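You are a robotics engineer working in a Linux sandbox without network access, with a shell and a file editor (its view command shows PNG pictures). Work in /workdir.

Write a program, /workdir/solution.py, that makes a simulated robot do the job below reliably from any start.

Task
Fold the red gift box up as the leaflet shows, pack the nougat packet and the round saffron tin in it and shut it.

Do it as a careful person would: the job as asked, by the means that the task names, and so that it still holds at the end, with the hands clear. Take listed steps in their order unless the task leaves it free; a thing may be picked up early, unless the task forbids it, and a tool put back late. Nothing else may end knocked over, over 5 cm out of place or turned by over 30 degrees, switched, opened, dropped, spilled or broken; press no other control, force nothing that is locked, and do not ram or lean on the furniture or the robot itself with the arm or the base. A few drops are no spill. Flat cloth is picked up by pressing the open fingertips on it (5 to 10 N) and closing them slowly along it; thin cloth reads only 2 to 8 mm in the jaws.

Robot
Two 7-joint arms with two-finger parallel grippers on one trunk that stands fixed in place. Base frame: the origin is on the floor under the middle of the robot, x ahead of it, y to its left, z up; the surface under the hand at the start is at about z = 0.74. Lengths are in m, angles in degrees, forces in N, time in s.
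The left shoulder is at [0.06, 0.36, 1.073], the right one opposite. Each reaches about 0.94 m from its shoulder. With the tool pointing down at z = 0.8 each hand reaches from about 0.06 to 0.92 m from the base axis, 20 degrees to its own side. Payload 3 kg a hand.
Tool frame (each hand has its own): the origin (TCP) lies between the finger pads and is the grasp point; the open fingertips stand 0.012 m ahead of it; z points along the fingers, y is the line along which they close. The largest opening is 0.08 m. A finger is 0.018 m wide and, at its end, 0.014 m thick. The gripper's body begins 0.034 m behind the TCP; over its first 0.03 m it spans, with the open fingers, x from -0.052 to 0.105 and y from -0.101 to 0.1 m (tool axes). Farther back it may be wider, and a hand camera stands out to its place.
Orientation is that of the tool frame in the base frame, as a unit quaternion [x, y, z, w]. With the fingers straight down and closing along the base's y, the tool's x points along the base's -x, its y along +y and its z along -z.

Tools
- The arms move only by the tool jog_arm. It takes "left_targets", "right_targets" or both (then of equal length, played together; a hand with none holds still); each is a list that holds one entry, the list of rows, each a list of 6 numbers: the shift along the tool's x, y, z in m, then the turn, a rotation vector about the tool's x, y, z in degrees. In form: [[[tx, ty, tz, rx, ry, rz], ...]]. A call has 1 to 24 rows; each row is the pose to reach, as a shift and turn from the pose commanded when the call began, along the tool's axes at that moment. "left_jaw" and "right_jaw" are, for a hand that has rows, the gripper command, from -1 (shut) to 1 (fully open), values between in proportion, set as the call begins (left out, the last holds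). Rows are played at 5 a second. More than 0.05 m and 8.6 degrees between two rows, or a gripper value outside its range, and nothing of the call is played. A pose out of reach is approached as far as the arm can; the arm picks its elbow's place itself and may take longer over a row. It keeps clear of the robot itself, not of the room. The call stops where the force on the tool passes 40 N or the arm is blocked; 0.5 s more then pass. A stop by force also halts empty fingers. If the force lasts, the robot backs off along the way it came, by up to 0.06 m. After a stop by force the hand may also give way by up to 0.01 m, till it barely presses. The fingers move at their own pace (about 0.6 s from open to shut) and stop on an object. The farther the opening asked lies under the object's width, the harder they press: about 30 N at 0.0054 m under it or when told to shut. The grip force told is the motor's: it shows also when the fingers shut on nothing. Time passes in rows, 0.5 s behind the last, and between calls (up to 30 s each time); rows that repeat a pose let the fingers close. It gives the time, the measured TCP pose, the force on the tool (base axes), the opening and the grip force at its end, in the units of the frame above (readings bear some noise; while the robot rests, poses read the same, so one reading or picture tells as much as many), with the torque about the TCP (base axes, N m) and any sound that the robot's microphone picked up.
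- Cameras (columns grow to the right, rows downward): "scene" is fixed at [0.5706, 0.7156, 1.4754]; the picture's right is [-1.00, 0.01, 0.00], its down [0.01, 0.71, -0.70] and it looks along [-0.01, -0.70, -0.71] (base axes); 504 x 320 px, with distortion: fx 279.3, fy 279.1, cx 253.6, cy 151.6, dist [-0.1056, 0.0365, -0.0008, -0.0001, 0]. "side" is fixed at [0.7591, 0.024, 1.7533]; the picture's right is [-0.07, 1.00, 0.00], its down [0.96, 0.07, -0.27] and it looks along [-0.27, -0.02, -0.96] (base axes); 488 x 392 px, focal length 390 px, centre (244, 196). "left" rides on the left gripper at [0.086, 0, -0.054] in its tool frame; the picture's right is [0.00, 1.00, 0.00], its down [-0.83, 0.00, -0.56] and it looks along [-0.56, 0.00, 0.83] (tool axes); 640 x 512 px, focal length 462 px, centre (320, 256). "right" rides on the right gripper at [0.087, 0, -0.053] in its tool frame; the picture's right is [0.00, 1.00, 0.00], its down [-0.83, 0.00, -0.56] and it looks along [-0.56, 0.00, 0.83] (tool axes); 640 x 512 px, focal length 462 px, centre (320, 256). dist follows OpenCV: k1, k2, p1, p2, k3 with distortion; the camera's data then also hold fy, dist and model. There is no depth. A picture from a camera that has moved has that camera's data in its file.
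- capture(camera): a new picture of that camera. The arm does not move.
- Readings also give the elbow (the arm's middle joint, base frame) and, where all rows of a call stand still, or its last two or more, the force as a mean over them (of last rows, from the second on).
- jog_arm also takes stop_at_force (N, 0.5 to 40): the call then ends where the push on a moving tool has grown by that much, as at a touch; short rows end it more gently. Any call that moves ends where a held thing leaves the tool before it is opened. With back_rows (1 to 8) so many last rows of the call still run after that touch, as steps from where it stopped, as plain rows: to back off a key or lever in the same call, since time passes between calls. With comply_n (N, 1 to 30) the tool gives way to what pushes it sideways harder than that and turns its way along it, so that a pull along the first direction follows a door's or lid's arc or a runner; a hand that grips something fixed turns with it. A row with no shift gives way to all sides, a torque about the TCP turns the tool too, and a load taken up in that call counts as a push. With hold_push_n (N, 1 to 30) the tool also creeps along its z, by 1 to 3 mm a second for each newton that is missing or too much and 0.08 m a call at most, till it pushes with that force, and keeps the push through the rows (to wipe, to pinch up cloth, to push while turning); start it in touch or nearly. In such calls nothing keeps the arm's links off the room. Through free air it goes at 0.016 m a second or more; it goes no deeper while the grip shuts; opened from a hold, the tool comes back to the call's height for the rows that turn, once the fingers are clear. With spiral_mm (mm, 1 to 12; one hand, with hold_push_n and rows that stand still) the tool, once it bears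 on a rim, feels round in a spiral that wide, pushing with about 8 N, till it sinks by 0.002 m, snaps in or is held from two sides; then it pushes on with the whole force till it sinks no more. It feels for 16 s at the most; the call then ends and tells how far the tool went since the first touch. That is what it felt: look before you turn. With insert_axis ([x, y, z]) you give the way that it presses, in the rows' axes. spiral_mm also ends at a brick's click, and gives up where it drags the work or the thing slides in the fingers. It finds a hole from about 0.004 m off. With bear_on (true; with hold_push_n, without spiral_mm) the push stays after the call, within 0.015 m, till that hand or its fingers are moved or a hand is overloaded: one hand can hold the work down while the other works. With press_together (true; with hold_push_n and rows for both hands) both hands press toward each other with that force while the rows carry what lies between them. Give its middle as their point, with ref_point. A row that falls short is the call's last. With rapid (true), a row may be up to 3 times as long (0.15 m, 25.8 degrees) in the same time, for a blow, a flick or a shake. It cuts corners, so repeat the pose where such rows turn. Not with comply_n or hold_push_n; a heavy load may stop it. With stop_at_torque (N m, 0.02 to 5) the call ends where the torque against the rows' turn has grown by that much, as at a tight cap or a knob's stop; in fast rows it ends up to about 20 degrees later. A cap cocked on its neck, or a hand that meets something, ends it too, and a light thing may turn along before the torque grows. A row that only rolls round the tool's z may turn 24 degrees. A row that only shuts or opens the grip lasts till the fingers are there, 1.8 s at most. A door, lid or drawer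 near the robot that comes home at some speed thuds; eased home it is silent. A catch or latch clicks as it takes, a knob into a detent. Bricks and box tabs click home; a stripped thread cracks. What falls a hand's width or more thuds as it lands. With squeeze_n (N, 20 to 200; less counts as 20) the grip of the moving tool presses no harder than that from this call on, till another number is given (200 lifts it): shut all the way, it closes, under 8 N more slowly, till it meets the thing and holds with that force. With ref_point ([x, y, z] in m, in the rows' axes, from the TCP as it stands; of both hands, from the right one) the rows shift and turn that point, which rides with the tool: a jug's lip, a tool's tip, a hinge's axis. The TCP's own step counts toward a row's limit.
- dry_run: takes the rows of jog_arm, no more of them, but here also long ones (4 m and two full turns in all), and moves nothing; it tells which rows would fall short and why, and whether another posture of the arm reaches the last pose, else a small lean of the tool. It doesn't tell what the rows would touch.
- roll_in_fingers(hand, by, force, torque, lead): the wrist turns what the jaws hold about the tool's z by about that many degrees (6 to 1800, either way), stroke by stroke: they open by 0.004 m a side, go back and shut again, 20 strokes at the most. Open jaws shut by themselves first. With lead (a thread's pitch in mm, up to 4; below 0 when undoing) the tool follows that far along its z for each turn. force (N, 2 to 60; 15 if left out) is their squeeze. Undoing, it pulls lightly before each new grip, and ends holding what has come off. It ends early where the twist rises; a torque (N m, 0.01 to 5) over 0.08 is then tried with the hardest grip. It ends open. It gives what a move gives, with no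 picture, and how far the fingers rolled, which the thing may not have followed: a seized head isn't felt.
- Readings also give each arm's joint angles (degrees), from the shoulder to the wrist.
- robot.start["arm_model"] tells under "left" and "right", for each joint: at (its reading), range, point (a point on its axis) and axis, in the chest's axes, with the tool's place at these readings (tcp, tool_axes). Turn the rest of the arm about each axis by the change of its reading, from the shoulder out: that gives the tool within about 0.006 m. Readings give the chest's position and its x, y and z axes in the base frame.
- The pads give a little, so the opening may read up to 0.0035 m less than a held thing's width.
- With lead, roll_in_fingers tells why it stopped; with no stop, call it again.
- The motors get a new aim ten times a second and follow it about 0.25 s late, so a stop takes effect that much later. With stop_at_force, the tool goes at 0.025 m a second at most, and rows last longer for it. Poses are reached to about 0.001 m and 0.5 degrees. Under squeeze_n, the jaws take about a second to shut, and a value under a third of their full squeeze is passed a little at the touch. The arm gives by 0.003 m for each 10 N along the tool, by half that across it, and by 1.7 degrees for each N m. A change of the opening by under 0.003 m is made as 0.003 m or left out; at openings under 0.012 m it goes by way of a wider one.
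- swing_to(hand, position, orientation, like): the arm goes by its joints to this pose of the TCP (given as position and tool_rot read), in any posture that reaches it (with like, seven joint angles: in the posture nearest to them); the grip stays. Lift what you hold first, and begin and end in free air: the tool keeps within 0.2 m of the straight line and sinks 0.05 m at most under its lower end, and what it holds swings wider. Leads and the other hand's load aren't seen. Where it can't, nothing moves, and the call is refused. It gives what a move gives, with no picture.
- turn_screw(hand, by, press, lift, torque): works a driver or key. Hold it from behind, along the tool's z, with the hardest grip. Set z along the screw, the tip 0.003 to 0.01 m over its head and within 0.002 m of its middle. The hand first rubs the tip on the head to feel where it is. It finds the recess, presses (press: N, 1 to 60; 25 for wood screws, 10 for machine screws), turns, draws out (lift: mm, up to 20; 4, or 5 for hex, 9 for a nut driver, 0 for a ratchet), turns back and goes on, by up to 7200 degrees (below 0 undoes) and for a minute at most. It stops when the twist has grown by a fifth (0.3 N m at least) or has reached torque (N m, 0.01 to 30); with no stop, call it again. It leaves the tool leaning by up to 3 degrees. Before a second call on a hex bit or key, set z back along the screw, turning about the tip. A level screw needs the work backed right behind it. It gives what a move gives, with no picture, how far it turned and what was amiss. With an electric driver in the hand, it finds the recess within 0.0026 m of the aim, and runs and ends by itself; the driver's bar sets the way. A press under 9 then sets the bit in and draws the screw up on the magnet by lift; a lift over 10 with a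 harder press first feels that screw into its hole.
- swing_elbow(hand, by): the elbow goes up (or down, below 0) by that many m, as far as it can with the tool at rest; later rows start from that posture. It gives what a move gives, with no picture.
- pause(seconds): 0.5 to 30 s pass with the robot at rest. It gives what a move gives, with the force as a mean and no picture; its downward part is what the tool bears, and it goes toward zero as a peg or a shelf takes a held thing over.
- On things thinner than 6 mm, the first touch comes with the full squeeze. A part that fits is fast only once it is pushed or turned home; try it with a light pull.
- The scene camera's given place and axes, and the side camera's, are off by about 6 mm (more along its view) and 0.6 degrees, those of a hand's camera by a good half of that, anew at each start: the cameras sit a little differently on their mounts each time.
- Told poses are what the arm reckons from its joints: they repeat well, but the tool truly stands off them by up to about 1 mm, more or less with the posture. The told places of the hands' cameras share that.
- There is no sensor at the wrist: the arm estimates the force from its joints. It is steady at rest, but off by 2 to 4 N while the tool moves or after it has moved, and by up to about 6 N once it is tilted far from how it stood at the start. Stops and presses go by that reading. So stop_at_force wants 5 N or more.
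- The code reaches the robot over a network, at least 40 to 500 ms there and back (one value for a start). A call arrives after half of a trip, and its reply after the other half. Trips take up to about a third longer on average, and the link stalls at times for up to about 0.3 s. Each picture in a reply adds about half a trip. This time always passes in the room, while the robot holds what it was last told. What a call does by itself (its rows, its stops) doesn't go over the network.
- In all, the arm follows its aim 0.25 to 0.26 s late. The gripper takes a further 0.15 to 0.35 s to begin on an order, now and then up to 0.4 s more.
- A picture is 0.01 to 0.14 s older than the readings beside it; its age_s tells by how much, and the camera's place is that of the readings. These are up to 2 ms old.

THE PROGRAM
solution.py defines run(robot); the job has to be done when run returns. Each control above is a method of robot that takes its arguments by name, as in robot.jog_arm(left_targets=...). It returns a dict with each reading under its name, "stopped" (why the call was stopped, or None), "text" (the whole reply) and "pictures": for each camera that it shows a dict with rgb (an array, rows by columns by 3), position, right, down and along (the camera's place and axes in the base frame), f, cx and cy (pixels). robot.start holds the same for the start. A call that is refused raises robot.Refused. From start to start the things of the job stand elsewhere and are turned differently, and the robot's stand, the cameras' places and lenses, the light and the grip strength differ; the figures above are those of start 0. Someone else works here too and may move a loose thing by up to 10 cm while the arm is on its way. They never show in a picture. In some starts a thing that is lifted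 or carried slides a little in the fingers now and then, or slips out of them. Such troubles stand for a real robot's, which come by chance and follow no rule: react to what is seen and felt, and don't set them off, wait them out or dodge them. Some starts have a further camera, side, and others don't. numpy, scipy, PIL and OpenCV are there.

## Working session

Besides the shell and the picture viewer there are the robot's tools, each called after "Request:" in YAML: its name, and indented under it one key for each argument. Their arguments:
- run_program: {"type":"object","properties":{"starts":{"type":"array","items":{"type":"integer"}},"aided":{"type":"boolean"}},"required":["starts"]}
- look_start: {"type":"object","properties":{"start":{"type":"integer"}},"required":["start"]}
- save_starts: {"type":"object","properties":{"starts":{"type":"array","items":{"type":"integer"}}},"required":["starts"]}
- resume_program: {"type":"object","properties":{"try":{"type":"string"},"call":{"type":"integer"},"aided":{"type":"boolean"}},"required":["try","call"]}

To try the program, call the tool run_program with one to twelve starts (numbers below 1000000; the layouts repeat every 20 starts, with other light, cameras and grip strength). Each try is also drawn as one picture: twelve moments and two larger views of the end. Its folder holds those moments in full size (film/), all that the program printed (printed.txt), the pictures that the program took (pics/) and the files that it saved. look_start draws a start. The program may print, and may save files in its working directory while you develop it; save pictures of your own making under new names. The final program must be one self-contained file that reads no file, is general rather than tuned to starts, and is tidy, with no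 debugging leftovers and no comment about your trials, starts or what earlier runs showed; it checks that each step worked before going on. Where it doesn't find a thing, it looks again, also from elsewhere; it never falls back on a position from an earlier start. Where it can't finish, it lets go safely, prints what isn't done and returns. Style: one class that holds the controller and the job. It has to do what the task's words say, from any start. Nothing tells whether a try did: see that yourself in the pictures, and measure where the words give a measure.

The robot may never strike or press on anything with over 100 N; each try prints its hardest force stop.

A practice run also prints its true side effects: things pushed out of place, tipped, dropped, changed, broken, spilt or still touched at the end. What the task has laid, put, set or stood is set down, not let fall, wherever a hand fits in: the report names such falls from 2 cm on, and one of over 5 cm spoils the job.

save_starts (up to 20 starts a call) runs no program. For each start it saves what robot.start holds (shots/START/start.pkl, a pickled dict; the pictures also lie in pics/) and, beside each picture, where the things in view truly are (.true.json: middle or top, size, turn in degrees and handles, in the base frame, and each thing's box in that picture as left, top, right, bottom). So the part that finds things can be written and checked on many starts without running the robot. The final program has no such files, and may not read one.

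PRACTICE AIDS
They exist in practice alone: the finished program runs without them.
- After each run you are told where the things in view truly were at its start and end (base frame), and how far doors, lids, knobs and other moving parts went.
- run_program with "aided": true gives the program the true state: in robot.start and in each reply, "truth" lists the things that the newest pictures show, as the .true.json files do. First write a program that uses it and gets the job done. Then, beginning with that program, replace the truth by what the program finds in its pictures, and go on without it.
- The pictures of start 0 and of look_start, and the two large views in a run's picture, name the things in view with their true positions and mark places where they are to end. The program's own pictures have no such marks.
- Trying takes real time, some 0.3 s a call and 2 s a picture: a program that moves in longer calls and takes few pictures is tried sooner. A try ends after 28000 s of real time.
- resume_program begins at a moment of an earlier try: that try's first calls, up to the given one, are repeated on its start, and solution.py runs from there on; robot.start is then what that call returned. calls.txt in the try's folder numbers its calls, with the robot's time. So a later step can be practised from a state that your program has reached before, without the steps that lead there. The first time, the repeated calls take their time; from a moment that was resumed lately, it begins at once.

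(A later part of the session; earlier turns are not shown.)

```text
truly, at the end (base frame, m): red gift box middle [0.498, 0.224, 0.741], turned -84.0 degrees; nougat packet middle [0.489, 0.25, 0.752], turned -173.0 degrees; red gift box inside top [0.502, 0.225, 0.742], turned -84.0 degrees; round saffron tin middle [0.475, 0.197, 0.751], turned -110.0 degrees; red gift box tuck flap middle [0.54, 0.229, 0.93], turned to 53.7 degrees (shut 90.0, open 0.0); red gift box left lid wing middle [0.528, 0.302, 0.86], turned to 97.9 degrees (shut 90.0, open 0.0); red gift box lid middle [0.558, 0.23, 0.858], turned to -2.4 degrees (shut 90.0, open 0.0); red gift box left wall top middle [0.49, 0.308, 0.803], turned to 87.3 degrees (shut 90.0, open 0.0); red gift box right lid wing middle [0.568, 0.13, 0.859], turned to 0.3 degrees (shut 90.0, open 0.0); red gift box right wall top middle [0.507, 0.141, 0.803], turned to 93.8 degrees (shut 90.0, open 0.0); red gift box left inner wall middle [0.49, 0.305, 0.773], turned to 92.1 degrees (shut 90.0, open 0.0); red gift box left front ear middle [0.459, 0.305, 0.77], turned to 89.5 degrees (shut 90.0, open 0.0); red gift box left outer wall middle [0.49, 0.31, 0.772], turned to 89.6 degrees (shut 90.0, open 0.0); red gift box right front ear middle [0.476, 0.138, 0.77], turned to 89.5 degrees (shut 90.0, open 0.0); red gift box front wall middle [0.443, 0.219, 0.772], turned to 89.9 degrees (shut 90.0, open 0.0); red gift box left back ear middle [0.522, 0.311, 0.771], turned to 89.5 degrees (shut 90.0, open 0.0)
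truly, parts that move: red gift box back wall turns from 90 (shut) to 0 (open) degrees: -0 at the start, -0 to 152 on the way, 89.2 at the end; red gift box left back ear turns from 90 (shut) to 0 (open) degrees: 0 at the start, -27.6 to 154.5 on the way, 89.5 at the end; red gift box left outer wall turns from 90 (shut) to 0 (open) degrees: -0 at the start, -0.6 to 90.6 on the way, 89.6 at the end; red gift box left wall top turns from 90 (shut) to 0 (open) degrees: 0 at the start, -0.3 to 87.5 on the way, 87.3 at the end; red gift box front wall turns from 90 (shut) to 0 (open) degrees: 0 at the start, 0 to 135.7 on the way, 89.9 at the end; red gift box lid turns from 90 (shut) to 0 (open) degrees: -0 at the start, -6.8 to 31.2 on the way, -2.4 at the end; red gift box right back ear turns from 90 (shut) to 0 (open) degrees: 0 at the start, -27.6 to 151.3 on the way, 89.5 at the end; red gift box right lid wing turns from 90 (shut) to 0 (open) degrees: 0 at the start, 0 to 0.7 on the way, 0.3 at the end
STOP 126 ['fold_front_wall:758', 'begin_box:1235'] stopped in row 22 (right hand): the force on the tool passed its limit at 40 N (the readin
STOP 315 ['click_tabs:914', 'fold_side_wall:946', 'insist:323'] stopped in row 3 (left hand): the force on the tool passed its limit at 40 N (the readings
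STOP 317 ['click_tabs:914', 'fold_side_wall:946', 'insist:323'] stopped in row 4 (left hand): the force on the tool passed its limit at 40 N (the readings
STOP 433 ['put_gift:1024', 'pack:1082'] stopped in row 1 (right hand): the force on the tool changed by as much as was asked; the 
TROUBLE fold_wings the hand finds no hold on a side wall
== 484 t822 end [-14 +8 +6] F=90 B=89 tuck=54 LFe=90 RFe=90 LBe=90 RBe=90 Lo=90 Lt=87 Li=92 Ro=90 Rt=94 Ri=86 Lw=98 nou[-40  -1  12] rou[ 13 -15  11]

start 210: the program ran to its end; ended at 849 s after 428 calls; force stops 0; side effects: none; picture: runs/107_start210/film.png
truly, at the start (base frame, m): red gift box middle [0.566, 0.224, 0.741], turned -49.0 degrees; nougat packet middle [0.608, -0.234, 0.759], turned -153.0 degrees; red gift box inside top [0.569, 0.227, 0.742], turned -49.0 degrees; round saffron tin middle [0.558, -0.151, 0.758], turned -141.0 degrees; red gift box back wall middle [0.632, 0.282, 0.741], turned to -0.0 degrees (shut 90.0, open 0.0); gift board middle [0.585, -0.196, 0.744], turned -149.0 degrees; red gift box lid middle [0.697, 0.338, 0.741], turned to 0.0 degrees (shut 90.0, open 0.0); red gift box right back ear middle [0.702, 0.199, 0.741], turned to 0.0 degrees (shut 90.0, open 0.0); red gift box left back ear middle [0.56, 0.362, 0.741], turned to 0.0 degrees (shut 90.0, open 0.0); red gift box right lid wing middle [0.764, 0.262, 0.741], turned to 0.0 degrees (shut 90.0, open 0.0); red gift box right outer wall middle [0.643, 0.136, 0.741], turned to -0.0 degrees (shut 90.0, open 0.0); red gift box left lid wing middle [0.632, 0.415, 0.741], turned to 0.0 degrees (shut 90.0, open 0.0); red gift box left outer wall middle [0.49, 0.313, 0.741], turned to -0.0 degrees (shut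 90.0, open 0.0); red gift box right wall top middle [0.665, 0.111, 0.741], turned to 0.0 degrees (shut 90.0, open 0.0); red gift box front wall middle [0.501, 0.168, 0.741], turned to 0.0 degrees (shut 90.0, open 0.0); red gift box tuck flap middle [0.759, 0.392, 0.741], turned to -0.0 degrees (shut 90.0, open 0.0)
truly, at the end (base frame, m): red gift box middle [0.492, 0.211, 0.741], turned -91.0 degrees; nougat packet middle [0.497, 0.241, 0.752], turned 179.0 degrees; red gift box inside top [0.496, 0.211, 0.742], turned -91.0 degrees; round saffron tin middle [0.489, 0.183, 0.751], turned -143.0 degrees; red gift box left wall top middle [0.495, 0.294, 0.803], turned to 89.0 degrees (shut 90.0, open 0.0); red gift box right wall top middle [0.49, 0.127, 0.803], turned to 89.1 degrees (shut 90.0, open 0.0); red gift box left lid wing middle [0.494, 0.286, 0.778], turned to 95.3 degrees (shut 90.0, open 0.0); red gift box left front ear middle [0.463, 0.295, 0.771], turned to 89.5 degrees (shut 90.0, open 0.0); red gift box left outer wall middle [0.495, 0.297, 0.772], turned to 89.6 degrees (shut 90.0, open 0.0); red gift box left inner wall middle [0.495, 0.292, 0.773], turned to 90.3 degrees (shut 90.0, open 0.0); red gift box lid middle [0.493, 0.211, 0.801], turned to 91.2 degrees (shut 90.0, open 0.0); red gift box right front ear middle [0.459, 0.128, 0.771], turned to 89.5 degrees (shut 90.0, open 0.0); red gift box right lid wing middle [0.49, 0.136, 0.778], turned to 96.2 degrees (shut 90.0, open 0.0); red gift box left back ear middle [0.525, 0.294, 0.77], turned to 89.5 degrees (shut 90.0, open 0.0); red gift box right outer wall middle [0.49, 0.125, 0.772], turned to 89.6 degrees (shut 90.0, open 0.0); red gift box right inner wall middle [0.49, 0.13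, 0.773], turned to 90.2 degrees (shut 90.0, open 0.0)
truly, parts that move: red gift box back wall turns from 90 (shut) to 0 (open) degrees: -0 at the start, -0.1 to 150.2 on the way, 90.9 at the end; red gift box lid turns from 90 (shut) to 0 (open) degrees: 0 at the start, -20.7 to 91.5 on the way, 91.2 at the end; red gift box right back ear turns from 90 (shut) to 0 (open) degrees: 0 at the start, -23.1 to 155.9 on the way, 89.5 at the end; red gift box left back ear turns from 90 (shut) to 0 (open) degrees: 0 at the start, -23.1 to 155.1 on the way, 89.5 at the end; red gift box right lid wing turns from 90 (shut) to 0 (open) degrees: 0 at the start, 0 to 165 on the way, 96.2 at the end; red gift box right outer wall turns from 90 (shut) to 0 (open) degrees: -0 at the start, -5.3 to 90.5 on the way, 89.6 at the end; red gift box left lid wing turns from 90 (shut) to 0 (open) degrees: 0 at the start, 0 to 162.1 on the way, 95.3 at the end; red gift box left outer wall turns from 90 (shut) to 0 (open) degrees: -0 at the start, -0.6 to 90.5 on the way, 89.6 at the end
== 428 t848 end [+1 -1 +0] F=89 B=91 lid=91 tuck=88 LFe=90 RFe=90 LBe=90 RBe=90 Lo=90 Lt=89 Li=90 Ro=90 Rt=89 Ri=90 Lw=95 Rw=96 nou[-29   3  12] rou[29 -3 11]

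start 211: the program ran to its end; ended at 860 s after 466 calls; force stops 0; side effects: none; picture: runs/107_start211/film.png
truly, at the start (base frame, m): red gift box middle [0.454, 0.089, 0.741], turned -99.0 degrees; nougat packet middle [0.375, -0.197, 0.759], turned 15.0 degrees; red gift box inside top [0.458, 0.089, 0.742], turned -99.0 degrees; round saffron tin middle [0.407, -0.289, 0.758], turned 27.0 degrees; red gift box back wall middle [0.54, 0.076, 0.741], turned to -0.0 degrees (shut 90.0, open 0.0); red gift box left back ear middle [0.555, 0.183, 0.741], turned to 0.0 degrees (shut 90.0, open 0.0); red gift box left outer wall middle [0.472, 0.205, 0.741], turned to -0.0 degrees (shut 90.0, open 0.0); red gift box lid middle [0.625, 0.062, 0.741], turned to 0.0 degrees (shut 90.0, open 0.0); red gift box left wall top middle [0.477, 0.238, 0.741], turned to 0.0 degrees (shut 90.0, open 0.0); red gift box left lid wing middle [0.642, 0.162, 0.741], turned to 0.0 degrees (shut 90.0, open 0.0); red gift box front wall middle [0.369, 0.103, 0.741], turned to 0.0 degrees (shut 90.0, open 0.0); red gift box right back ear middle [0.522, -0.031, 0.741], turned to 0.0 degrees (shut 90.0, open 0.0); red gift box left inner wall middle [0.483, 0.27, 0.741], turned to 0.0 degrees (shut 90.0, open 0.0); red gift box left front ear middle [0.387, 0.209, 0.741], turned to -0.0 degrees (shut 90.0, open 0.0); red gift box right outer wall middle [0.436, -0.026, 0.741], turned to -0.0 degrees (shut 90.0, open 0.0); red gift box right lid wing middle [0.611, -0.037, 0.741], turned to 0.0 degrees (shut 90.0, open 0.0)
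truly, at the end (base frame, m): red gift box middle [0.485, 0.215, 0.741], turned -92.0 degrees; nougat packet middle [0.491, 0.243, 0.752], turned -2.0 degrees; red gift box inside top [0.489, 0.215, 0.742], turned -92.0 degrees; round saffron tin middle [0.485, 0.185, 0.751], turned 25.0 degrees; red gift box left wall top middle [0.488, 0.299, 0.803], turned to 91.9 degrees (shut 90.0, open 0.0); red gift box right wall top middle [0.482, 0.132, 0.803], turned to 90.0 degrees (shut 90.0, open 0.0); red gift box left lid wing middle [0.488, 0.291, 0.778], turned to 94.3 degrees (shut 90.0, open 0.0); red gift box left front ear middle [0.457, 0.3, 0.771], turned to 89.5 degrees (shut 90.0, open 0.0); red gift box left outer wall middle [0.488, 0.301, 0.772], turned to 89.6 degrees (shut 90.0, open 0.0); red gift box lid middle [0.485, 0.215, 0.801], turned to 91.5 degrees (shut 90.0, open 0.0); red gift box left inner wall middle [0.488, 0.296, 0.772], turned to 87.4 degrees (shut 90.0, open 0.0); red gift box right front ear middle [0.45, 0.133, 0.771], turned to 89.5 degrees (shut 90.0, open 0.0); red gift box left back ear middle [0.519, 0.298, 0.77], turned to 89.5 degrees (shut 90.0, open 0.0); red gift box right lid wing middle [0.482, 0.139, 0.778], turned to 93.0 degrees (shut 90.0, open 0.0); red gift box right outer wall middle [0.482, 0.13, 0.772], turned to 89.6 degrees (shut 90.0, open 0.0); red gift box right inner wall middle [0.482, 0.135, 0.773], turned to 89.3 degrees (shut 90.0, open 0.0)
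truly, parts that move: red gift box back wall turns from 90 (shut) to 0 (open) degrees: -0 at the start, -0 to 150.8 on the way, 90.7 at the end; red gift box left back ear turns from 90 (shut) to 0 (open) degrees: 0 at the start, -24.9 to 155.2 on the way, 89.5 at the end; red gift box left outer wall turns from 90 (shut) to 0 (open) degrees: -0 at the start, -0.6 to 90.4 on the way, 89.6 at the end; red gift box lid turns from 90 (shut) to 0 (open) degrees: 0 at the start, -21 to 91.5 on the way, 91.5 at the end; red gift box left wall top turns from 90 (shut) to 0 (open) degrees: 0 at the start, -0.3 to 92.1 on the way, 91.9 at the end; red gift box left lid wing turns from 90 (shut) to 0 (open) degrees: 0 at the start, 0 to 160.7 on the way, 94.3 at the end; red gift box front wall turns from 90 (shut) to 0 (open) degrees: 0 at the start, 0 to 145.7 on the way, 89.4 at the end; red gift box right back ear turns from 90 (shut) to 0 (open) degrees: 0 at the start, -24.9 to 155.5 on the way, 89.5 at the end
== 466 t860 end [+1 -1 +0] F=89 B=91 lid=92 tuck=88 LFe=90 RFe=90 LBe=90 RBe=90 Lo=90 Lt=92 Li=87 Ro=90 Rt=90 Ri=89 Lw=94 Rw=93 nou[-27   4  12] rou[31  0 11]

start 212: the program ran to its end; ended at 775 s after 426 calls; force stops 0; side effects: none; picture: runs/107_start212/film.png
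truly, at the start (base frame, m): red gift box middle [0.533, 0.158, 0.741], turned -37.0 degrees; nougat packet middle [0.48, -0.157, 0.759], turned 64.0 degrees; red gift box inside top [0.536, 0.162, 0.742], turned -37.0 degrees; round saffron tin middle [0.57, -0.194, 0.758], turned 76.0 degrees; red gift box back wall middle [0.585, 0.228, 0.741], turned to -0.0 degrees (shut 90.0, open 0.0); red gift box lid middle [0.637, 0.297, 0.741], turned to 0.0 degrees (shut 90.0, open 0.0); red gift box right lid wing middle [0.718, 0.237, 0.741], turned to 0.0 degrees (shut 90.0, open 0.0); red gift box right back ear middle [0.671, 0.162, 0.741], turned to 0.0 degrees (shut 90.0, open 0.0); red gift box left lid wing middle [0.557, 0.358, 0.741], turned to 0.0 degrees (shut 90.0, open 0.0); red gift box left back ear middle [0.498, 0.291, 0.741], turned to 0.0 degrees (shut 90.0, open 0.0); red gift box tuck flap middle [0.686, 0.363, 0.741], turned to -0.0 degrees (shut 90.0, open 0.0); red gift box right outer wall middle [0.627, 0.088, 0.741], turned to -0.0 degrees (shut 90.0, open 0.0); red gift box left outer wall middle [0.44, 0.228, 0.741], turned to -0.0 degrees (shut 90.0, open 0.0); red gift box right wall top middle [0.654, 0.068, 0.741], turned to 0.0 degrees (shut 90.0, open 0.0); red gift box left wall top middle [0.413, 0.248, 0.741], turned to 0.0 degrees (shut 90.0, open 0.0); red gift box front wall middle [0.481, 0.089, 0.741], turned to 0.0 degrees (shut 90.0, open 0.0)
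truly, at the end (base frame, m): red gift box middle [0.494, 0.21, 0.741], turned -91.0 degrees; nougat packet middle [0.497, 0.241, 0.752], turned 0.0 degrees; red gift box inside top [0.498, 0.21, 0.742], turned -91.0 degrees; round saffron tin middle [0.488, 0.183, 0.751], turned 76.0 degrees; red gift box left wall top middle [0.495, 0.294, 0.803], turned to 89.0 degrees (shut 90.0, open 0.0); red gift box right wall top middle [0.492, 0.126, 0.803], turned to 88.7 degrees (shut 90.0, open 0.0); red gift box left lid wing middle [0.495, 0.286, 0.778], turned to 94.6 degrees (shut 90.0, open 0.0); red gift box left front ear middle [0.464, 0.294, 0.771], turned to 89.5 degrees (shut 90.0, open 0.0); red gift box left outer wall middle [0.495, 0.296, 0.772], turned to 89.6 degrees (shut 90.0, open 0.0); red gift box left inner wall middle [0.495, 0.291, 0.773], turned to 90.4 degrees (shut 90.0, open 0.0); red gift box lid middle [0.494, 0.21, 0.801], turned to 91.2 degrees (shut 90.0, open 0.0); red gift box right front ear middle [0.461, 0.127, 0.771], turned to 89.5 degrees (shut 90.0, open 0.0); red gift box right lid wing middle [0.492, 0.135, 0.778], turned to 96.3 degrees (shut 90.0, open 0.0); red gift box right outer wall middle [0.492, 0.124, 0.772], turned to 89.6 degrees (shut 90.0, open 0.0); red gift box left back ear middle [0.526, 0.293, 0.77], turned to 89.5 degrees (shut 90.0, open 0.0); red gift box right inner wall middle [0.492, 0.129, 0.773], turned to 90.6 degrees (shut 90.0, open 0.0)
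truly, parts that move: red gift box back wall turns from 90 (shut) to 0 (open) degrees: -0 at the start, -0 to 149.5 on the way, 91 at the end; red gift box lid turns from 90 (shut) to 0 (open) degrees: 0 at the start, -21.9 to 91.5 on the way, 91.2 at the end; red gift box right lid wing turns from 90 (shut) to 0 (open) degrees: 0 at the start, 0 to 167.8 on the way, 96.3 at the end; red gift box right back ear turns from 90 (shut) to 0 (open) degrees: 0 at the start, -21.2 to 155.6 on the way, 89.5 at the end; red gift box left lid wing turns from 90 (shut) to 0 (open) degrees: 0 at the start, 0 to 161 on the way, 94.6 at the end; red gift box left back ear turns from 90 (shut) to 0 (open) degrees: 0 at the start, -21.2 to 155 on the way, 89.5 at the end; red gift box tuck flap turns from 90 (shut) to 0 (open) degrees: -0 at the start, -34.1 to 114 on the way, 88.4 at the end; red gift box right outer wall turns from 90 (shut) to 0 (open) degrees: -0 at the start, -2.3 to 90.5 on the way, 89.6 at the end
== 426 t775 end [+2 -1 +0] F=89 B=91 lid=91 tuck=88 LFe=90 RFe=90 LBe=90 RBe=90 Lo=90 Lt=89 Li=90 Ro=90 Rt=89 Ri=91 Lw=95 Rw=96 nou[-29   1  12] rou[29 -7 11]

start 214: the program ran to its end; ended at 835 s after 461 calls; force stops 2, the hardest at 40 N; side effects: none; picture: runs/107_start214/film.png
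truly, at the start (base frame, m): red gift box middle [0.456, 0.185, 0.741], turned -59.0 degrees; nougat packet middle [0.544, -0.185, 0.759], turned -59.0 degrees; red gift box inside top [0.46, 0.187, 0.742], turned -59.0 degrees; round saffron tin middle [0.464, -0.24, 0.758], turned -47.0 degrees; red gift box back wall middle [0.531, 0.23, 0.741], turned to -0.0 degrees (shut 90.0, open 0.0); red gift box lid middle [0.604, 0.274, 0.741], turned to 0.0 degrees (shut 90.0, open 0.0); gift board middle [0.507, -0.211, 0.744], turned -55.0 degrees; red gift box left back ear middle [0.474, 0.322, 0.741], turned to 0.0 degrees (shut 90.0, open 0.0); red gift box left lid wing middle [0.554, 0.361, 0.741], turned to 0.0 degrees (shut 90.0, open 0.0); red gift box right back ear middle [0.585, 0.136, 0.741], turned to 0.0 degrees (shut 90.0, open 0.0); red gift box left outer wall middle [0.396, 0.286, 0.741], turned to -0.0 degrees (shut 90.0, open 0.0); red gift box right lid wing middle [0.657, 0.188, 0.741], turned to 0.0 degrees (shut 90.0, open 0.0); red gift box tuck flap middle [0.675, 0.317, 0.741], turned to -0.0 degrees (shut 90.0, open 0.0); red gift box left wall top middle [0.379, 0.314, 0.741], turned to 0.0 degrees (shut 90.0, open 0.0); red gift box right outer wall middle [0.516, 0.085, 0.741], turned to -0.0 degrees (shut 90.0, open 0.0); red gift box left inner wall middle [0.362, 0.342, 0.741], turned to 0.0 degrees (shut 90.0, open 0.0)
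truly, at the end (base frame, m): red gift box middle [0.493, 0.211, 0.741], turned -91.0 degrees; nougat packet middle [0.497, 0.241, 0.752], turned 0.0 degrees; red gift box inside top [0.497, 0.211, 0.742], turned -91.0 degrees; round saffron tin middle [0.49, 0.185, 0.751], turned -49.0 degrees; red gift box left wall top middle [0.495, 0.295, 0.803], turned to 89.3 degrees (shut 90.0, open 0.0); red gift box right wall top middle [0.491, 0.128, 0.803], turned to 89.1 degrees (shut 90.0, open 0.0); red gift box left lid wing middle [0.494, 0.287, 0.778], turned to 94.1 degrees (shut 90.0, open 0.0); red gift box left front ear middle [0.463, 0.296, 0.771], turned to 89.5 degrees (shut 90.0, open 0.0); red gift box left outer wall middle [0.495, 0.297, 0.772], turned to 89.6 degrees (shut 90.0, open 0.0); red gift box left inner wall middle [0.495, 0.292, 0.773], turned to 90.0 degrees (shut 90.0, open 0.0); red gift box lid middle [0.493, 0.211, 0.801], turned to 91.2 degrees (shut 90.0, open 0.0); red gift box right front ear middle [0.46, 0.128, 0.771], turned to 89.6 degrees (shut 90.0, open 0.0); red gift box right lid wing middle [0.491, 0.137, 0.778], turned to 97.0 degrees (shut 90.0, open 0.0); red gift box left back ear middle [0.526, 0.294, 0.77], turned to 89.5 degrees (shut 90.0, open 0.0); red gift box right outer wall middle [0.491, 0.125, 0.772], turned to 89.6 degrees (shut 90.0, open 0.0); red gift box right inner wall middle [0.491, 0.13, 0.773], turned to 90.3 degrees (shut 90.0, open 0.0)
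truly, parts that move: red gift box back wall turns from 90 (shut) to 0 (open) degrees: -0 at the start, -0 to 149.8 on the way, 91 at the end; red gift box lid turns from 90 (shut) to 0 (open) degrees: 0 at the start, -20.3 to 91.5 on the way, 91.2 at the end; red gift box left back ear turns from 90 (shut) to 0 (open) degrees: 0 at the start, -22 to 155.9 on the way, 89.5 at the end; red gift box left lid wing turns from 90 (shut) to 0 (open) degrees: 0 at the start, 0 to 164.6 on the way, 94.1 at the end; red gift box right back ear turns from 90 (shut) to 0 (open) degrees: 0 at the start, -22 to 155.4 on the way, 89.5 at the end; red gift box left outer wall turns from 90 (shut) to 0 (open) degrees: -0 at the start, -0.6 to 90.5 on the way, 89.6 at the end; red gift box right lid wing turns from 90 (shut) to 0 (open) degrees: 0 at the start, 0 to 165.5 on the way, 97 at the end; red gift box tuck flap turns from 90 (shut) to 0 (open) degrees: -0 at the start, -33.5 to 113.9 on the way, 88.4 at the end
STOP 77 ['lift_edge:736', 'fold_front_wall:757', 'begin_box:1235'] stopped in row 3 (left hand): the force on the tool passed its limit at 40 N (the readings
STOP 95 ['lift_edge:736', 'fold_front_wall:757', 'begin_box:1235'] stopped in row 10 (left hand): the force on the tool passed its limit at 40 N (the reading
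== 461 t835 end [+2 -1 +0] F=89 B=91 lid=91 tuck=88 LFe=90 RFe=90 LBe=90 RBe=90 Lo=90 Lt=89 Li=90 Ro=90 Rt=89 Ri=90 Lw=94 Rw=97 nou[-28   2  12] rou[28 -3 11]

start 215: the program ran to its end; ended at 808 s after 461 calls; force stops 0; side effects: none; picture: runs/107_start215/film.png
truly, at the start (base frame, m): red gift box middle [0.44, 0.193, 0.741], turned -81.0 degrees; nougat packet middle [0.409, -0.1, 0.759], turned -32.0 degrees; red gift box inside top [0.444, 0.193, 0.742], turned -81.0 degrees; round saffron tin middle [0.364, -0.186, 0.758], turned -20.0 degrees; red gift box left lid wing middle [0.597, 0.318, 0.741], turned to 0.0 degrees (shut 90.0, open 0.0); red gift box left back ear middle [0.508, 0.313, 0.741], turned to 0.0 degrees (shut 90.0, open 0.0); red gift box lid middle [0.611, 0.219, 0.741], turned to -0.0 degrees (shut 90.0, open 0.0); red gift box back wall middle [0.526, 0.206, 0.741], turned to -0.0 degrees (shut 90.0, open 0.0); red gift box tuck flap middle [0.693, 0.231, 0.741], turned to -0.0 degrees (shut 90.0, open 0.0); gift box leaflet middle [0.841, 0.334, 0.873], turned -75.0 degrees; red gift box left outer wall middle [0.423, 0.309, 0.741], turned to -0.0 degrees (shut 90.0, open 0.0); red gift box left wall top middle [0.418, 0.341, 0.741], turned to 0.0 degrees (shut 90.0, open 0.0); red gift box left inner wall middle [0.413, 0.374, 0.741], turned to 0.0 degrees (shut 90.0, open 0.0); red gift box right inner wall middle [0.467, 0.012, 0.741], turned to 0.0 degrees (shut 90.0, open 0.0); red gift box right lid wing middle [0.627, 0.119, 0.741], turned to 0.0 degrees (shut 90.0, open 0.0); gift board middle [0.388, -0.14, 0.744], turned -28.0 degrees
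truly, at the end (base frame, m): red gift box middle [0.482, 0.214, 0.741], turned -93.0 degrees; nougat packet middle [0.491, 0.244, 0.752], turned -3.0 degrees; red gift box inside top [0.486, 0.214, 0.742], turned -93.0 degrees; round saffron tin middle [0.48, 0.185, 0.751], turned -23.0 degrees; red gift box left wall top middle [0.487, 0.298, 0.803], turned to 93.1 degrees (shut 90.0, open 0.0); red gift box right wall top middle [0.477, 0.131, 0.803], turned to 89.0 degrees (shut 90.0, open 0.0); red gift box left lid wing middle [0.486, 0.29, 0.778], turned to 94.6 degrees (shut 90.0, open 0.0); red gift box left front ear middle [0.455, 0.3, 0.771], turned to 89.5 degrees (shut 90.0, open 0.0); red gift box left outer wall middle [0.487, 0.3, 0.772], turned to 89.6 degrees (shut 90.0, open 0.0); red gift box left inner wall middle [0.486, 0.295, 0.772], turned to 86.2 degrees (shut 90.0, open 0.0); red gift box lid middle [0.482, 0.214, 0.801], turned to 91.2 degrees (shut 90.0, open 0.0); red gift box right front ear middle [0.445, 0.133, 0.771], turned to 89.5 degrees (shut 90.0, open 0.0); red gift box left back ear middle [0.517, 0.296, 0.77], turned to 89.5 degrees (shut 90.0, open 0.0); red gift box right lid wing middle [0.477, 0.139, 0.778], turned to 94.0 degrees (shut 90.0, open 0.0); red gift box right outer wall middle [0.477, 0.128, 0.772], turned to 89.6 degrees (shut 90.0, open 0.0); red gift box right inner wall middle [0.477, 0.133, 0.773], turned to 90.4 degrees (shut 90.0, open 0.0)
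truly, parts that move: red gift box left lid wing turns from 90 (shut) to 0 (open) degrees: 0 at the start, 0 to 161 on the way, 94.6 at the end; red gift box left back ear turns from 90 (shut) to 0 (open) degrees: 0 at the start, -23.4 to 155.5 on the way, 89.5 at the end; red gift box lid turns from 90 (shut) to 0 (open) degrees: -0 at the start, -21.6 to 91.4 on the way, 91.2 at the end; red gift box back wall turns from 90 (shut) to 0 (open) degrees: -0 at the start, -0 to 150.3 on the way, 90.9 at the end; red gift box tuck flap turns from 90 (shut) to 0 (open) degrees: -0 at the start, -34.3 to 122.9 on the way, 88.4 at the end; red gift box left outer wall turns from 90 (shut) to 0 (open) degrees: -0 at the start, -0.6 to 90.5 on the way, 89.6 at the end; red gift box left wall top turns from 90 (shut) to 0 (open) degrees: 0 at the start, -0.3 to 93.8 on the way, 93.1 at the end; red gift box left inner wall turns from 90 (shut) to 0 (open) degrees: 0 at the start, 0 to 141.2 on the way, 86.2 at the end
== 461 t808 end [+1 -0 +0] F=89 B=91 lid=91 tuck=88 LFe=90 RFe=90 LBe=90 RBe=90 Lo=90 Lt=93 Li=86 Ro=90 Rt=89 Ri=90 Lw=95 Rw=94 nou[-30   7  12] rou[30  0 11]

start 216: the program ran to its end; ended at 850 s after 501 calls; force stops 0; side effects: none; picture: runs/107_start216/film.png
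truly, at the start (base frame, m): red gift box middle [0.565, 0.16, 0.741], turned -143.0 degrees; nougat packet middle [0.543, -0.199, 0.759], turned 14.0 degrees; red gift box inside top [0.567, 0.157, 0.742], turned -143.0 degrees; round saffron tin middle [0.572, -0.292, 0.758], turned 26.0 degrees; red gift box left outer wall middle [0.658, 0.23, 0.741], turned to -0.0 degrees (shut 90.0, open 0.0); gift board middle [0.557, -0.242, 0.744], turned 18.0 degrees; red gift box left front ear middle [0.6, 0.293, 0.741], turned to -0.0 degrees (shut 90.0, open 0.0); red gift box front wall middle [0.513, 0.229, 0.741], turned to 0.0 degrees (shut 90.0, open 0.0); red gift box left wall top middle [0.685, 0.25, 0.741], turned to 0.0 degrees (shut 90.0, open 0.0); red gift box left back ear middle [0.703, 0.157, 0.741], turned to 0.0 degrees (shut 90.0, open 0.0); red gift box left inner wall middle [0.711, 0.27, 0.741], turned to 0.0 degrees (shut 90.0, open 0.0); red gift box back wall middle [0.617, 0.09, 0.741], turned to -0.0 degrees (shut 90.0, open 0.0); red gift box right front ear middle [0.427, 0.163, 0.741], turned to -0.0 degrees (shut 90.0, open 0.0); red gift box right outer wall middle [0.471, 0.089, 0.741], turned to -0.0 degrees (shut 90.0, open 0.0); red gift box right back ear middle [0.53, 0.026, 0.741], turned to 0.0 degrees (shut 90.0, open 0.0); red gift box left lid wing middle [0.75, 0.082, 0.741], turned to 0.0 degrees (shut 90.0, open 0.0)
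truly, at the end (base frame, m): red gift box middle [0.486, 0.211, 0.741], turned -90.0 degrees; nougat packet middle [0.492, 0.241, 0.752], turned 0.0 degrees; red gift box inside top [0.49, 0.211, 0.742], turned -90.0 degrees; round saffron tin middle [0.483, 0.183, 0.751], turned 26.0 degrees; red gift box left wall top middle [0.486, 0.294, 0.803], turned to 89.8 degrees (shut 90.0, open 0.0); red gift box right wall top middle [0.486, 0.127, 0.803], turned to 88.4 degrees (shut 90.0, open 0.0); red gift box left lid wing middle [0.486, 0.288, 0.778], turned to 91.0 degrees (shut 90.0, open 0.0); red gift box left outer wall middle [0.486, 0.297, 0.772], turned to 89.6 degrees (shut 90.0, open 0.0); red gift box left inner wall middle [0.486, 0.292, 0.773], turned to 89.6 degrees (shut 90.0, open 0.0); red gift box left front ear middle [0.454, 0.294, 0.771], turned to 89.5 degrees (shut 90.0, open 0.0); red gift box lid middle [0.486, 0.211, 0.801], turned to 91.4 degrees (shut 90.0, open 0.0); red gift box right front ear middle [0.454, 0.127, 0.771], turned to 89.5 degrees (shut 90.0, open 0.0); red gift box left back ear middle [0.517, 0.294, 0.77], turned to 89.5 degrees (shut 90.0, open 0.0); red gift box right lid wing middle [0.486, 0.134, 0.778], turned to 92.6 degrees (shut 90.0, open 0.0); red gift box right outer wall middle [0.486, 0.125, 0.772], turned to 89.6 degrees (shut 90.0, open 0.0); red gift box right inner wall middle [0.486, 0.13, 0.773], turned to 90.9 degrees (shut 90.0, open 0.0)
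truly, parts that move: red gift box left outer wall turns from 90 (shut) to 0 (open) degrees: -0 at the start, -0.5 to 90.5 on the way, 89.6 at the end; red gift box left front ear turns from 90 (shut) to 0 (open) degrees: -0 at the start, -19.8 to 163.5 on the way, 89.5 at the end; red gift box front wall turns from 90 (shut) to 0 (open) degrees: 0 at the start, 0 to 146.4 on the way, 89.4 at the end; red gift box left wall top turns from 90 (shut) to 0 (open) degrees: 0 at the start, -0.3 to 91.1 on the way, 89.8 at the end; red gift box left back ear turns from 90 (shut) to 0 (open) degrees: 0 at the start, -22.8 to 156.1 on the way, 89.5 at the end; red gift box left inner wall turns from 90 (shut) to 0 (open) degrees: 0 at the start, 0 to 140.2 on the way, 89.6 at the end; red gift box back wall turns from 90 (shut) to 0 (open) degrees: -0 at the start, -0 to 150.1 on the way, 90.7 at the end; red gift box right front ear turns from 90 (shut) to 0 (open) degrees: -0 at the start, -19.8 to 161.5 on the way, 89.5 at the end
== 501 t850 end [+1 -0 -0] F=89 B=91 lid=91 tuck=88 LFe=90 RFe=90 LBe=90 RBe=90 Lo=90 Lt=90 Li=90 Ro=90 Rt=88 Ri=91 Lw=91 Rw=93 nou[-29   6  12] rou[29 -3 11]

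start 217: the program ran to its end; ended at 812 s after 480 calls; force stops 0; side effects: none; picture: runs/107_start217/film.png
truly, at the start (base frame, m): red gift box middle [0.436, 0.295, 0.741], turned -136.0 degrees; nougat packet middle [0.452, -0.044, 0.759], turned 30.0 degrees; red gift box inside top [0.439, 0.292, 0.742], turned -136.0 degrees; round saffron tin middle [0.506, -0.124, 0.758], turned 42.0 degrees; red gift box left front ear middle [0.455, 0.432, 0.741], turned to -0.0 degrees (shut 90.0, open 0.0); red gift box left inner wall middle [0.569, 0.422, 0.741], turned to 0.0 degrees (shut 90.0, open 0.0); red gift box left wall top middle [0.545, 0.399, 0.741], turned to 0.0 degrees (shut 90.0, open 0.0); red gift box left outer wall middle [0.521, 0.376, 0.741], turned to -0.0 degrees (shut 90.0, open 0.0); red gift box front wall middle [0.376, 0.358, 0.741], turned to 0.0 degrees (shut 90.0, open 0.0); red gift box left back ear middle [0.574, 0.308, 0.741], turned to 0.0 degrees (shut 90.0, open 0.0); gift board middle [0.477, -0.081, 0.744], turned 34.0 degrees; red gift box back wall middle [0.497, 0.232, 0.741], turned to -0.0 degrees (shut 90.0, open 0.0); red gift box tuck flap middle [0.614, 0.111, 0.741], turned to -0.0 degrees (shut 90.0, open 0.0); red gift box left lid wing middle [0.63, 0.239, 0.741], turned to 0.0 degrees (shut 90.0, open 0.0); red gift box right front ear middle [0.299, 0.282, 0.741], turned to -0.0 degrees (shut 90.0, open 0.0); red gift box right lid wing middle [0.484, 0.1, 0.741], turned to 0.0 degrees (shut 90.0, open 0.0)
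truly, at the end (base frame, m): red gift box middle [0.484, 0.208, 0.741], turned -93.0 degrees; nougat packet middle [0.491, 0.239, 0.752], turned -3.0 degrees; red gift box inside top [0.488, 0.208, 0.742], turned -93.0 degrees; round saffron tin middle [0.482, 0.18, 0.751], turned 39.0 degrees; red gift box left wall top middle [0.489, 0.292, 0.803], turned to 89.4 degrees (shut 90.0, open 0.0); red gift box right wall top middle [0.48, 0.125, 0.803], turned to 89.6 degrees (shut 90.0, open 0.0); red gift box left lid wing middle [0.489, 0.284, 0.778], turned to 93.2 degrees (shut 90.0, open 0.0); red gift box left front ear middle [0.457, 0.294, 0.771], turned to 89.5 degrees (shut 90.0, open 0.0); red gift box left outer wall middle [0.489, 0.294, 0.772], turned to 89.6 degrees (shut 90.0, open 0.0); red gift box left inner wall middle [0.489, 0.289, 0.773], turned to 89.9 degrees (shut 90.0, open 0.0); red gift box lid middle [0.485, 0.208, 0.801], turned to 91.3 degrees (shut 90.0, open 0.0); red gift box right front ear middle [0.448, 0.127, 0.771], turned to 89.5 degrees (shut 90.0, open 0.0); red gift box right lid wing middle [0.48, 0.133, 0.778], turned to 94.7 degrees (shut 90.0, open 0.0); red gift box left back ear middle [0.52, 0.29, 0.77], turned to 89.5 degrees (shut 90.0, open 0.0); red gift box right outer wall middle [0.48, 0.122, 0.772], turned to 89.6 degrees (shut 90.0, open 0.0); red gift box right inner wall middle [0.48, 0.128, 0.773], turned to 89.7 degrees (shut 90.0, open 0.0)
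truly, parts that move: red gift box left front ear turns from 90 (shut) to 0 (open) degrees: -0 at the start, -20.1 to 163.9 on the way, 89.5 at the end; red gift box left inner wall turns from 90 (shut) to 0 (open) degrees: 0 at the start, 0 to 140.8 on the way, 89.9 at the end; red gift box left wall top turns from 90 (shut) to 0 (open) degrees: 0 at the start, -0.3 to 90.5 on the way, 89.4 at the end; red gift box left outer wall turns from 90 (shut) to 0 (open) degrees: -0 at the start, -0.5 to 90.5 on the way, 89.6 at the end; red gift box front wall turns from 90 (shut) to 0 (open) degrees: 0 at the start, 0 to 146.5 on the way, 89.4 at the end; red gift box left back ear turns from 90 (shut) to 0 (open) degrees: 0 at the start, -22.1 to 156.3 on the way, 89.5 at the end; red gift box back wall turns from 90 (shut) to 0 (open) degrees: -0 at the start, -0 to 149.8 on the way, 90.8 at the end; red gift box tuck flap turns from 90 (shut) to 0 (open) degrees: -0 at the start, -33.3 to 124.5 on the way, 88.3 at the end
== 480 t812 end [+1 -2 +0] F=89 B=91 lid=91 tuck=88 LFe=90 RFe=90 LBe=90 RBe=90 Lo=90 Lt=89 Li=90 Ro=90 Rt=90 Ri=90 Lw=93 Rw=95 nou[-30   3  12] rou[29 -2 11]

start 219: the program ran to its end; ended at 924 s after 469 calls; force stops 0; side effects: none; picture: runs/107_start219/film.png
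truly, at the start (base frame, m): red gift box middle [0.524, 0.275, 0.741], turned 10.0 degrees; nougat packet middle [0.438, -0.084, 0.759], turned 52.0 degrees; red gift box inside top [0.523, 0.279, 0.742], turned 10.0 degrees; round saffron tin middle [0.518, -0.139, 0.758], turned 64.0 degrees; red gift box right back ear middle [0.616, 0.378, 0.741], turned to 0.0 degrees (shut 90.0, open 0.0); gift board middle [0.475, -0.109, 0.744], turned 56.0 degrees; red gift box back wall middle [0.509, 0.361, 0.741], turned to -0.0 degrees (shut 90.0, open 0.0); red gift box right lid wing middle [0.593, 0.464, 0.741], turned to 0.0 degrees (shut 90.0, open 0.0); red gift box lid middle [0.494, 0.446, 0.741], turned to 0.0 degrees (shut 90.0, open 0.0); red gift box right outer wall middle [0.639, 0.295, 0.741], turned to -0.0 degrees (shut 90.0, open 0.0); red gift box right wall top middle [0.672, 0.301, 0.741], turned to 0.0 degrees (shut 90.0, open 0.0); red gift box right inner wall middle [0.704, 0.306, 0.741], turned to 0.0 degrees (shut 90.0, open 0.0); red gift box tuck flap middle [0.48, 0.527, 0.741], turned to -0.0 degrees (shut 90.0, open 0.0); red gift box left back ear middle [0.402, 0.341, 0.741], turned to 0.0 degrees (shut 90.0, open 0.0); red gift box left lid wing middle [0.395, 0.43, 0.741], turned to 0.0 degrees (shut 90.0, open 0.0); gift box leaflet middle [0.861, 0.323, 0.873], turned -86.0 degrees
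truly, at the end (base frame, m): red gift box middle [0.489, 0.216, 0.741], turned -94.0 degrees; nougat packet middle [0.497, 0.247, 0.752], turned -4.0 degrees; red gift box inside top [0.493, 0.215, 0.742], turned -94.0 degrees; round saffron tin middle [0.485, 0.185, 0.751], turned 60.0 degrees; red gift box left wall top middle [0.494, 0.299, 0.803], turned to 96.1 degrees (shut 90.0, open 0.0); red gift box right wall top middle [0.484, 0.132, 0.803], turned to 91.8 degrees (shut 90.0, open 0.0); red gift box left lid wing middle [0.494, 0.292, 0.778], turned to 93.8 degrees (shut 90.0, open 0.0); red gift box left front ear middle [0.463, 0.301, 0.771], turned to 89.5 degrees (shut 90.0, open 0.0); red gift box left outer wall middle [0.494, 0.302, 0.772], turned to 89.6 degrees (shut 90.0, open 0.0); red gift box left inner wall middle [0.494, 0.296, 0.772], turned to 83.2 degrees (shut 90.0, open 0.0); red gift box lid middle [0.489, 0.216, 0.801], turned to 91.4 degrees (shut 90.0, open 0.0); red gift box right front ear middle [0.452, 0.134, 0.771], turned to 89.5 degrees (shut 90.0, open 0.0); red gift box right lid wing middle [0.484, 0.141, 0.778], turned to 96.8 degrees (shut 90.0, open 0.0); red gift box left back ear middle [0.525, 0.297, 0.77], turned to 89.5 degrees (shut 90.0, open 0.0); red gift box right outer wall middle [0.484, 0.13, 0.772], turned to 89.6 degrees (shut 90.0, open 0.0); red gift box right inner wall middle [0.484, 0.135, 0.772], turned to 87.6 degrees (shut 90.0, open 0.0)
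truly, parts that move: red gift box right back ear turns from 90 (shut) to 0 (open) degrees: 0 at the start, -23.4 to 154.6 on the way, 89.5 at the end; red gift box back wall turns from 90 (shut) to 0 (open) degrees: -0 at the start, -0 to 150.3 on the way, 90.7 at the end; red gift box right lid wing turns from 90 (shut) to 0 (open) degrees: 0 at the start, 0 to 164.3 on the way, 96.8 at the end; red gift box lid turns from 90 (shut) to 0 (open) degrees: 0 at the start, -26.2 to 91.5 on the way, 91.4 at the end; red gift box right outer wall turns from 90 (shut) to 0 (open) degrees: -0 at the start, -5.4 to 90.5 on the way, 89.6 at the end; red gift box right wall top turns from 90 (shut) to 0 (open) degrees: 0 at the start, -0.4 to 92.8 on the way, 91.8 at the end; red gift box right inner wall turns from 90 (shut) to 0 (open) degrees: 0 at the start, 0 to 140.6 on the way, 87.6 at the end; red gift box tuck flap turns from 90 (shut) to 0 (open) degrees: -0 at the start, -33.5 to 113.9 on the way, 88.1 at the end
== 469 t924 end [+1 -1 -0] F=89 B=91 lid=91 tuck=88 LFe=90 RFe=90 LBe=90 RBe=90 Lo=90 Lt=96 Li=83 Ro=90 Rt=92 Ri=88 Lw=94 Rw=97 nou[-30   5  12] rou[33 -3 11]

start 233: the program ran to its end; ended at 874 s after 423 calls; force stops 0; side effects: none; picture: runs/107_start233/film.png
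truly, at the start (base frame, m): red gift box middle [0.472, 0.203, 0.741], turned -7.0 degrees; nougat packet middle [0.494, -0.176, 0.759], turned 118.0 degrees; red gift box inside top [0.473, 0.207, 0.742], turned -7.0 degrees; round saffron tin middle [0.577, -0.124, 0.758], turned 130.0 degrees; gift board middle [0.532, -0.152, 0.744], turned 122.0 degrees; red gift box back wall middle [0.483, 0.29, 0.741], turned to -0.0 degrees (shut 90.0, open 0.0); red gift box lid middle [0.494, 0.375, 0.741], turned to 0.0 degrees (shut 90.0, open 0.0); red gift box right back ear middle [0.59, 0.274, 0.741], turned to 0.0 degrees (shut 90.0, open 0.0); red gift box left back ear middle [0.376, 0.302, 0.741], turned to 0.0 degrees (shut 90.0, open 0.0); red gift box right lid wing middle [0.594, 0.363, 0.741], turned to 0.0 degrees (shut 90.0, open 0.0); red gift box left lid wing middle [0.394, 0.389, 0.741], turned to 0.0 degrees (shut 90.0, open 0.0); red gift box right outer wall middle [0.588, 0.188, 0.741], turned to -0.0 degrees (shut 90.0, open 0.0); red gift box left outer wall middle [0.356, 0.219, 0.741], turned to -0.0 degrees (shut 90.0, open 0.0); red gift box tuck flap middle [0.505, 0.457, 0.741], turned to -0.0 degrees (shut 90.0, open 0.0); red gift box right front ear middle [0.568, 0.105, 0.741], turned to -0.0 degrees (shut 90.0, open 0.0); red gift box right wall top middle [0.621, 0.184, 0.741], turned to 0.0 degrees (shut 90.0, open 0.0)
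truly, at the end (base frame, m): red gift box middle [0.485, 0.212, 0.741], turned -91.0 degrees; nougat packet middle [0.49, 0.242, 0.752], turned -180.0 degrees; red gift box inside top [0.489, 0.212, 0.742], turned -91.0 degrees; round saffron tin middle [0.481, 0.184, 0.751], turned 128.0 degrees; red gift box left wall top middle [0.486, 0.296, 0.803], turned to 96.0 degrees (shut 90.0, open 0.0); red gift box right wall top middle [0.484, 0.128, 0.803], turned to 88.5 degrees (shut 90.0, open 0.0); red gift box left lid wing middle [0.486, 0.288, 0.778], turned to 94.8 degrees (shut 90.0, open 0.0); red gift box left outer wall middle [0.486, 0.298, 0.772], turned to 89.6 degrees (shut 90.0, open 0.0); red gift box left front ear middle [0.455, 0.296, 0.771], turned to 89.5 degrees (shut 90.0, open 0.0); red gift box left inner wall middle [0.486, 0.293, 0.772], turned to 83.3 degrees (shut 90.0, open 0.0); red gift box lid middle [0.485, 0.212, 0.801], turned to 91.4 degrees (shut 90.0, open 0.0); red gift box right front ear middle [0.452, 0.129, 0.771], turned to 89.5 degrees (shut 90.0, open 0.0); red gift box left back ear middle [0.517, 0.295, 0.77], turned to 89.5 degrees (shut 90.0, open 0.0); red gift box right lid wing middle [0.484, 0.137, 0.778], turned to 94.8 degrees (shut 90.0, open 0.0); red gift box right outer wall middle [0.484, 0.126, 0.772], turned to 89.6 degrees (shut 90.0, open 0.0); red gift box right inner wall middle [0.484, 0.131, 0.773], turned to 90.8 degrees (shut 90.0, open 0.0)
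truly, parts that move: red gift box back wall turns from 90 (shut) to 0 (open) degrees: -0 at the start, -0 to 151.1 on the way, 90.8 at the end; red gift box lid turns from 90 (shut) to 0 (open) degrees: 0 at the start, -26 to 91.5 on the way, 91.4 at the end; red gift box right back ear turns from 90 (shut) to 0 (open) degrees: 0 at the start, -25.8 to 155.7 on the way, 89.5 at the end; red gift box left back ear turns from 90 (shut) to 0 (open) degrees: 0 at the start, -25.8 to 156.1 on the way, 89.5 at the end; red gift box right lid wing turns from 90 (shut) to 0 (open) degrees: 0 at the start, 0 to 161 on the way, 94.8 at the end; red gift box left lid wing turns from 90 (shut) to 0 (open) degrees: 0 at the start, 0 to 161.5 on the way, 94.8 at the end; red gift box right outer wall turns from 90 (shut) to 0 (open) degrees: -0 at the start, -1.3 to 90.5 on the way, 89.6 at the end; red gift box left outer wall turns from 90 (shut) to 0 (open) degrees: -0 at the start, -0.6 to 90.4 on the way, 89.6 at the end
== 423 t874 end [+1 -0 -0] F=89 B=91 lid=91 tuck=88 LFe=90 RFe=90 LBe=90 RBe=90 Lo=90 Lt=96 Li=83 Ro=90 Rt=88 Ri=91 Lw=95 Rw=95 nou[-29   5  12] rou[29 -4 11]
```

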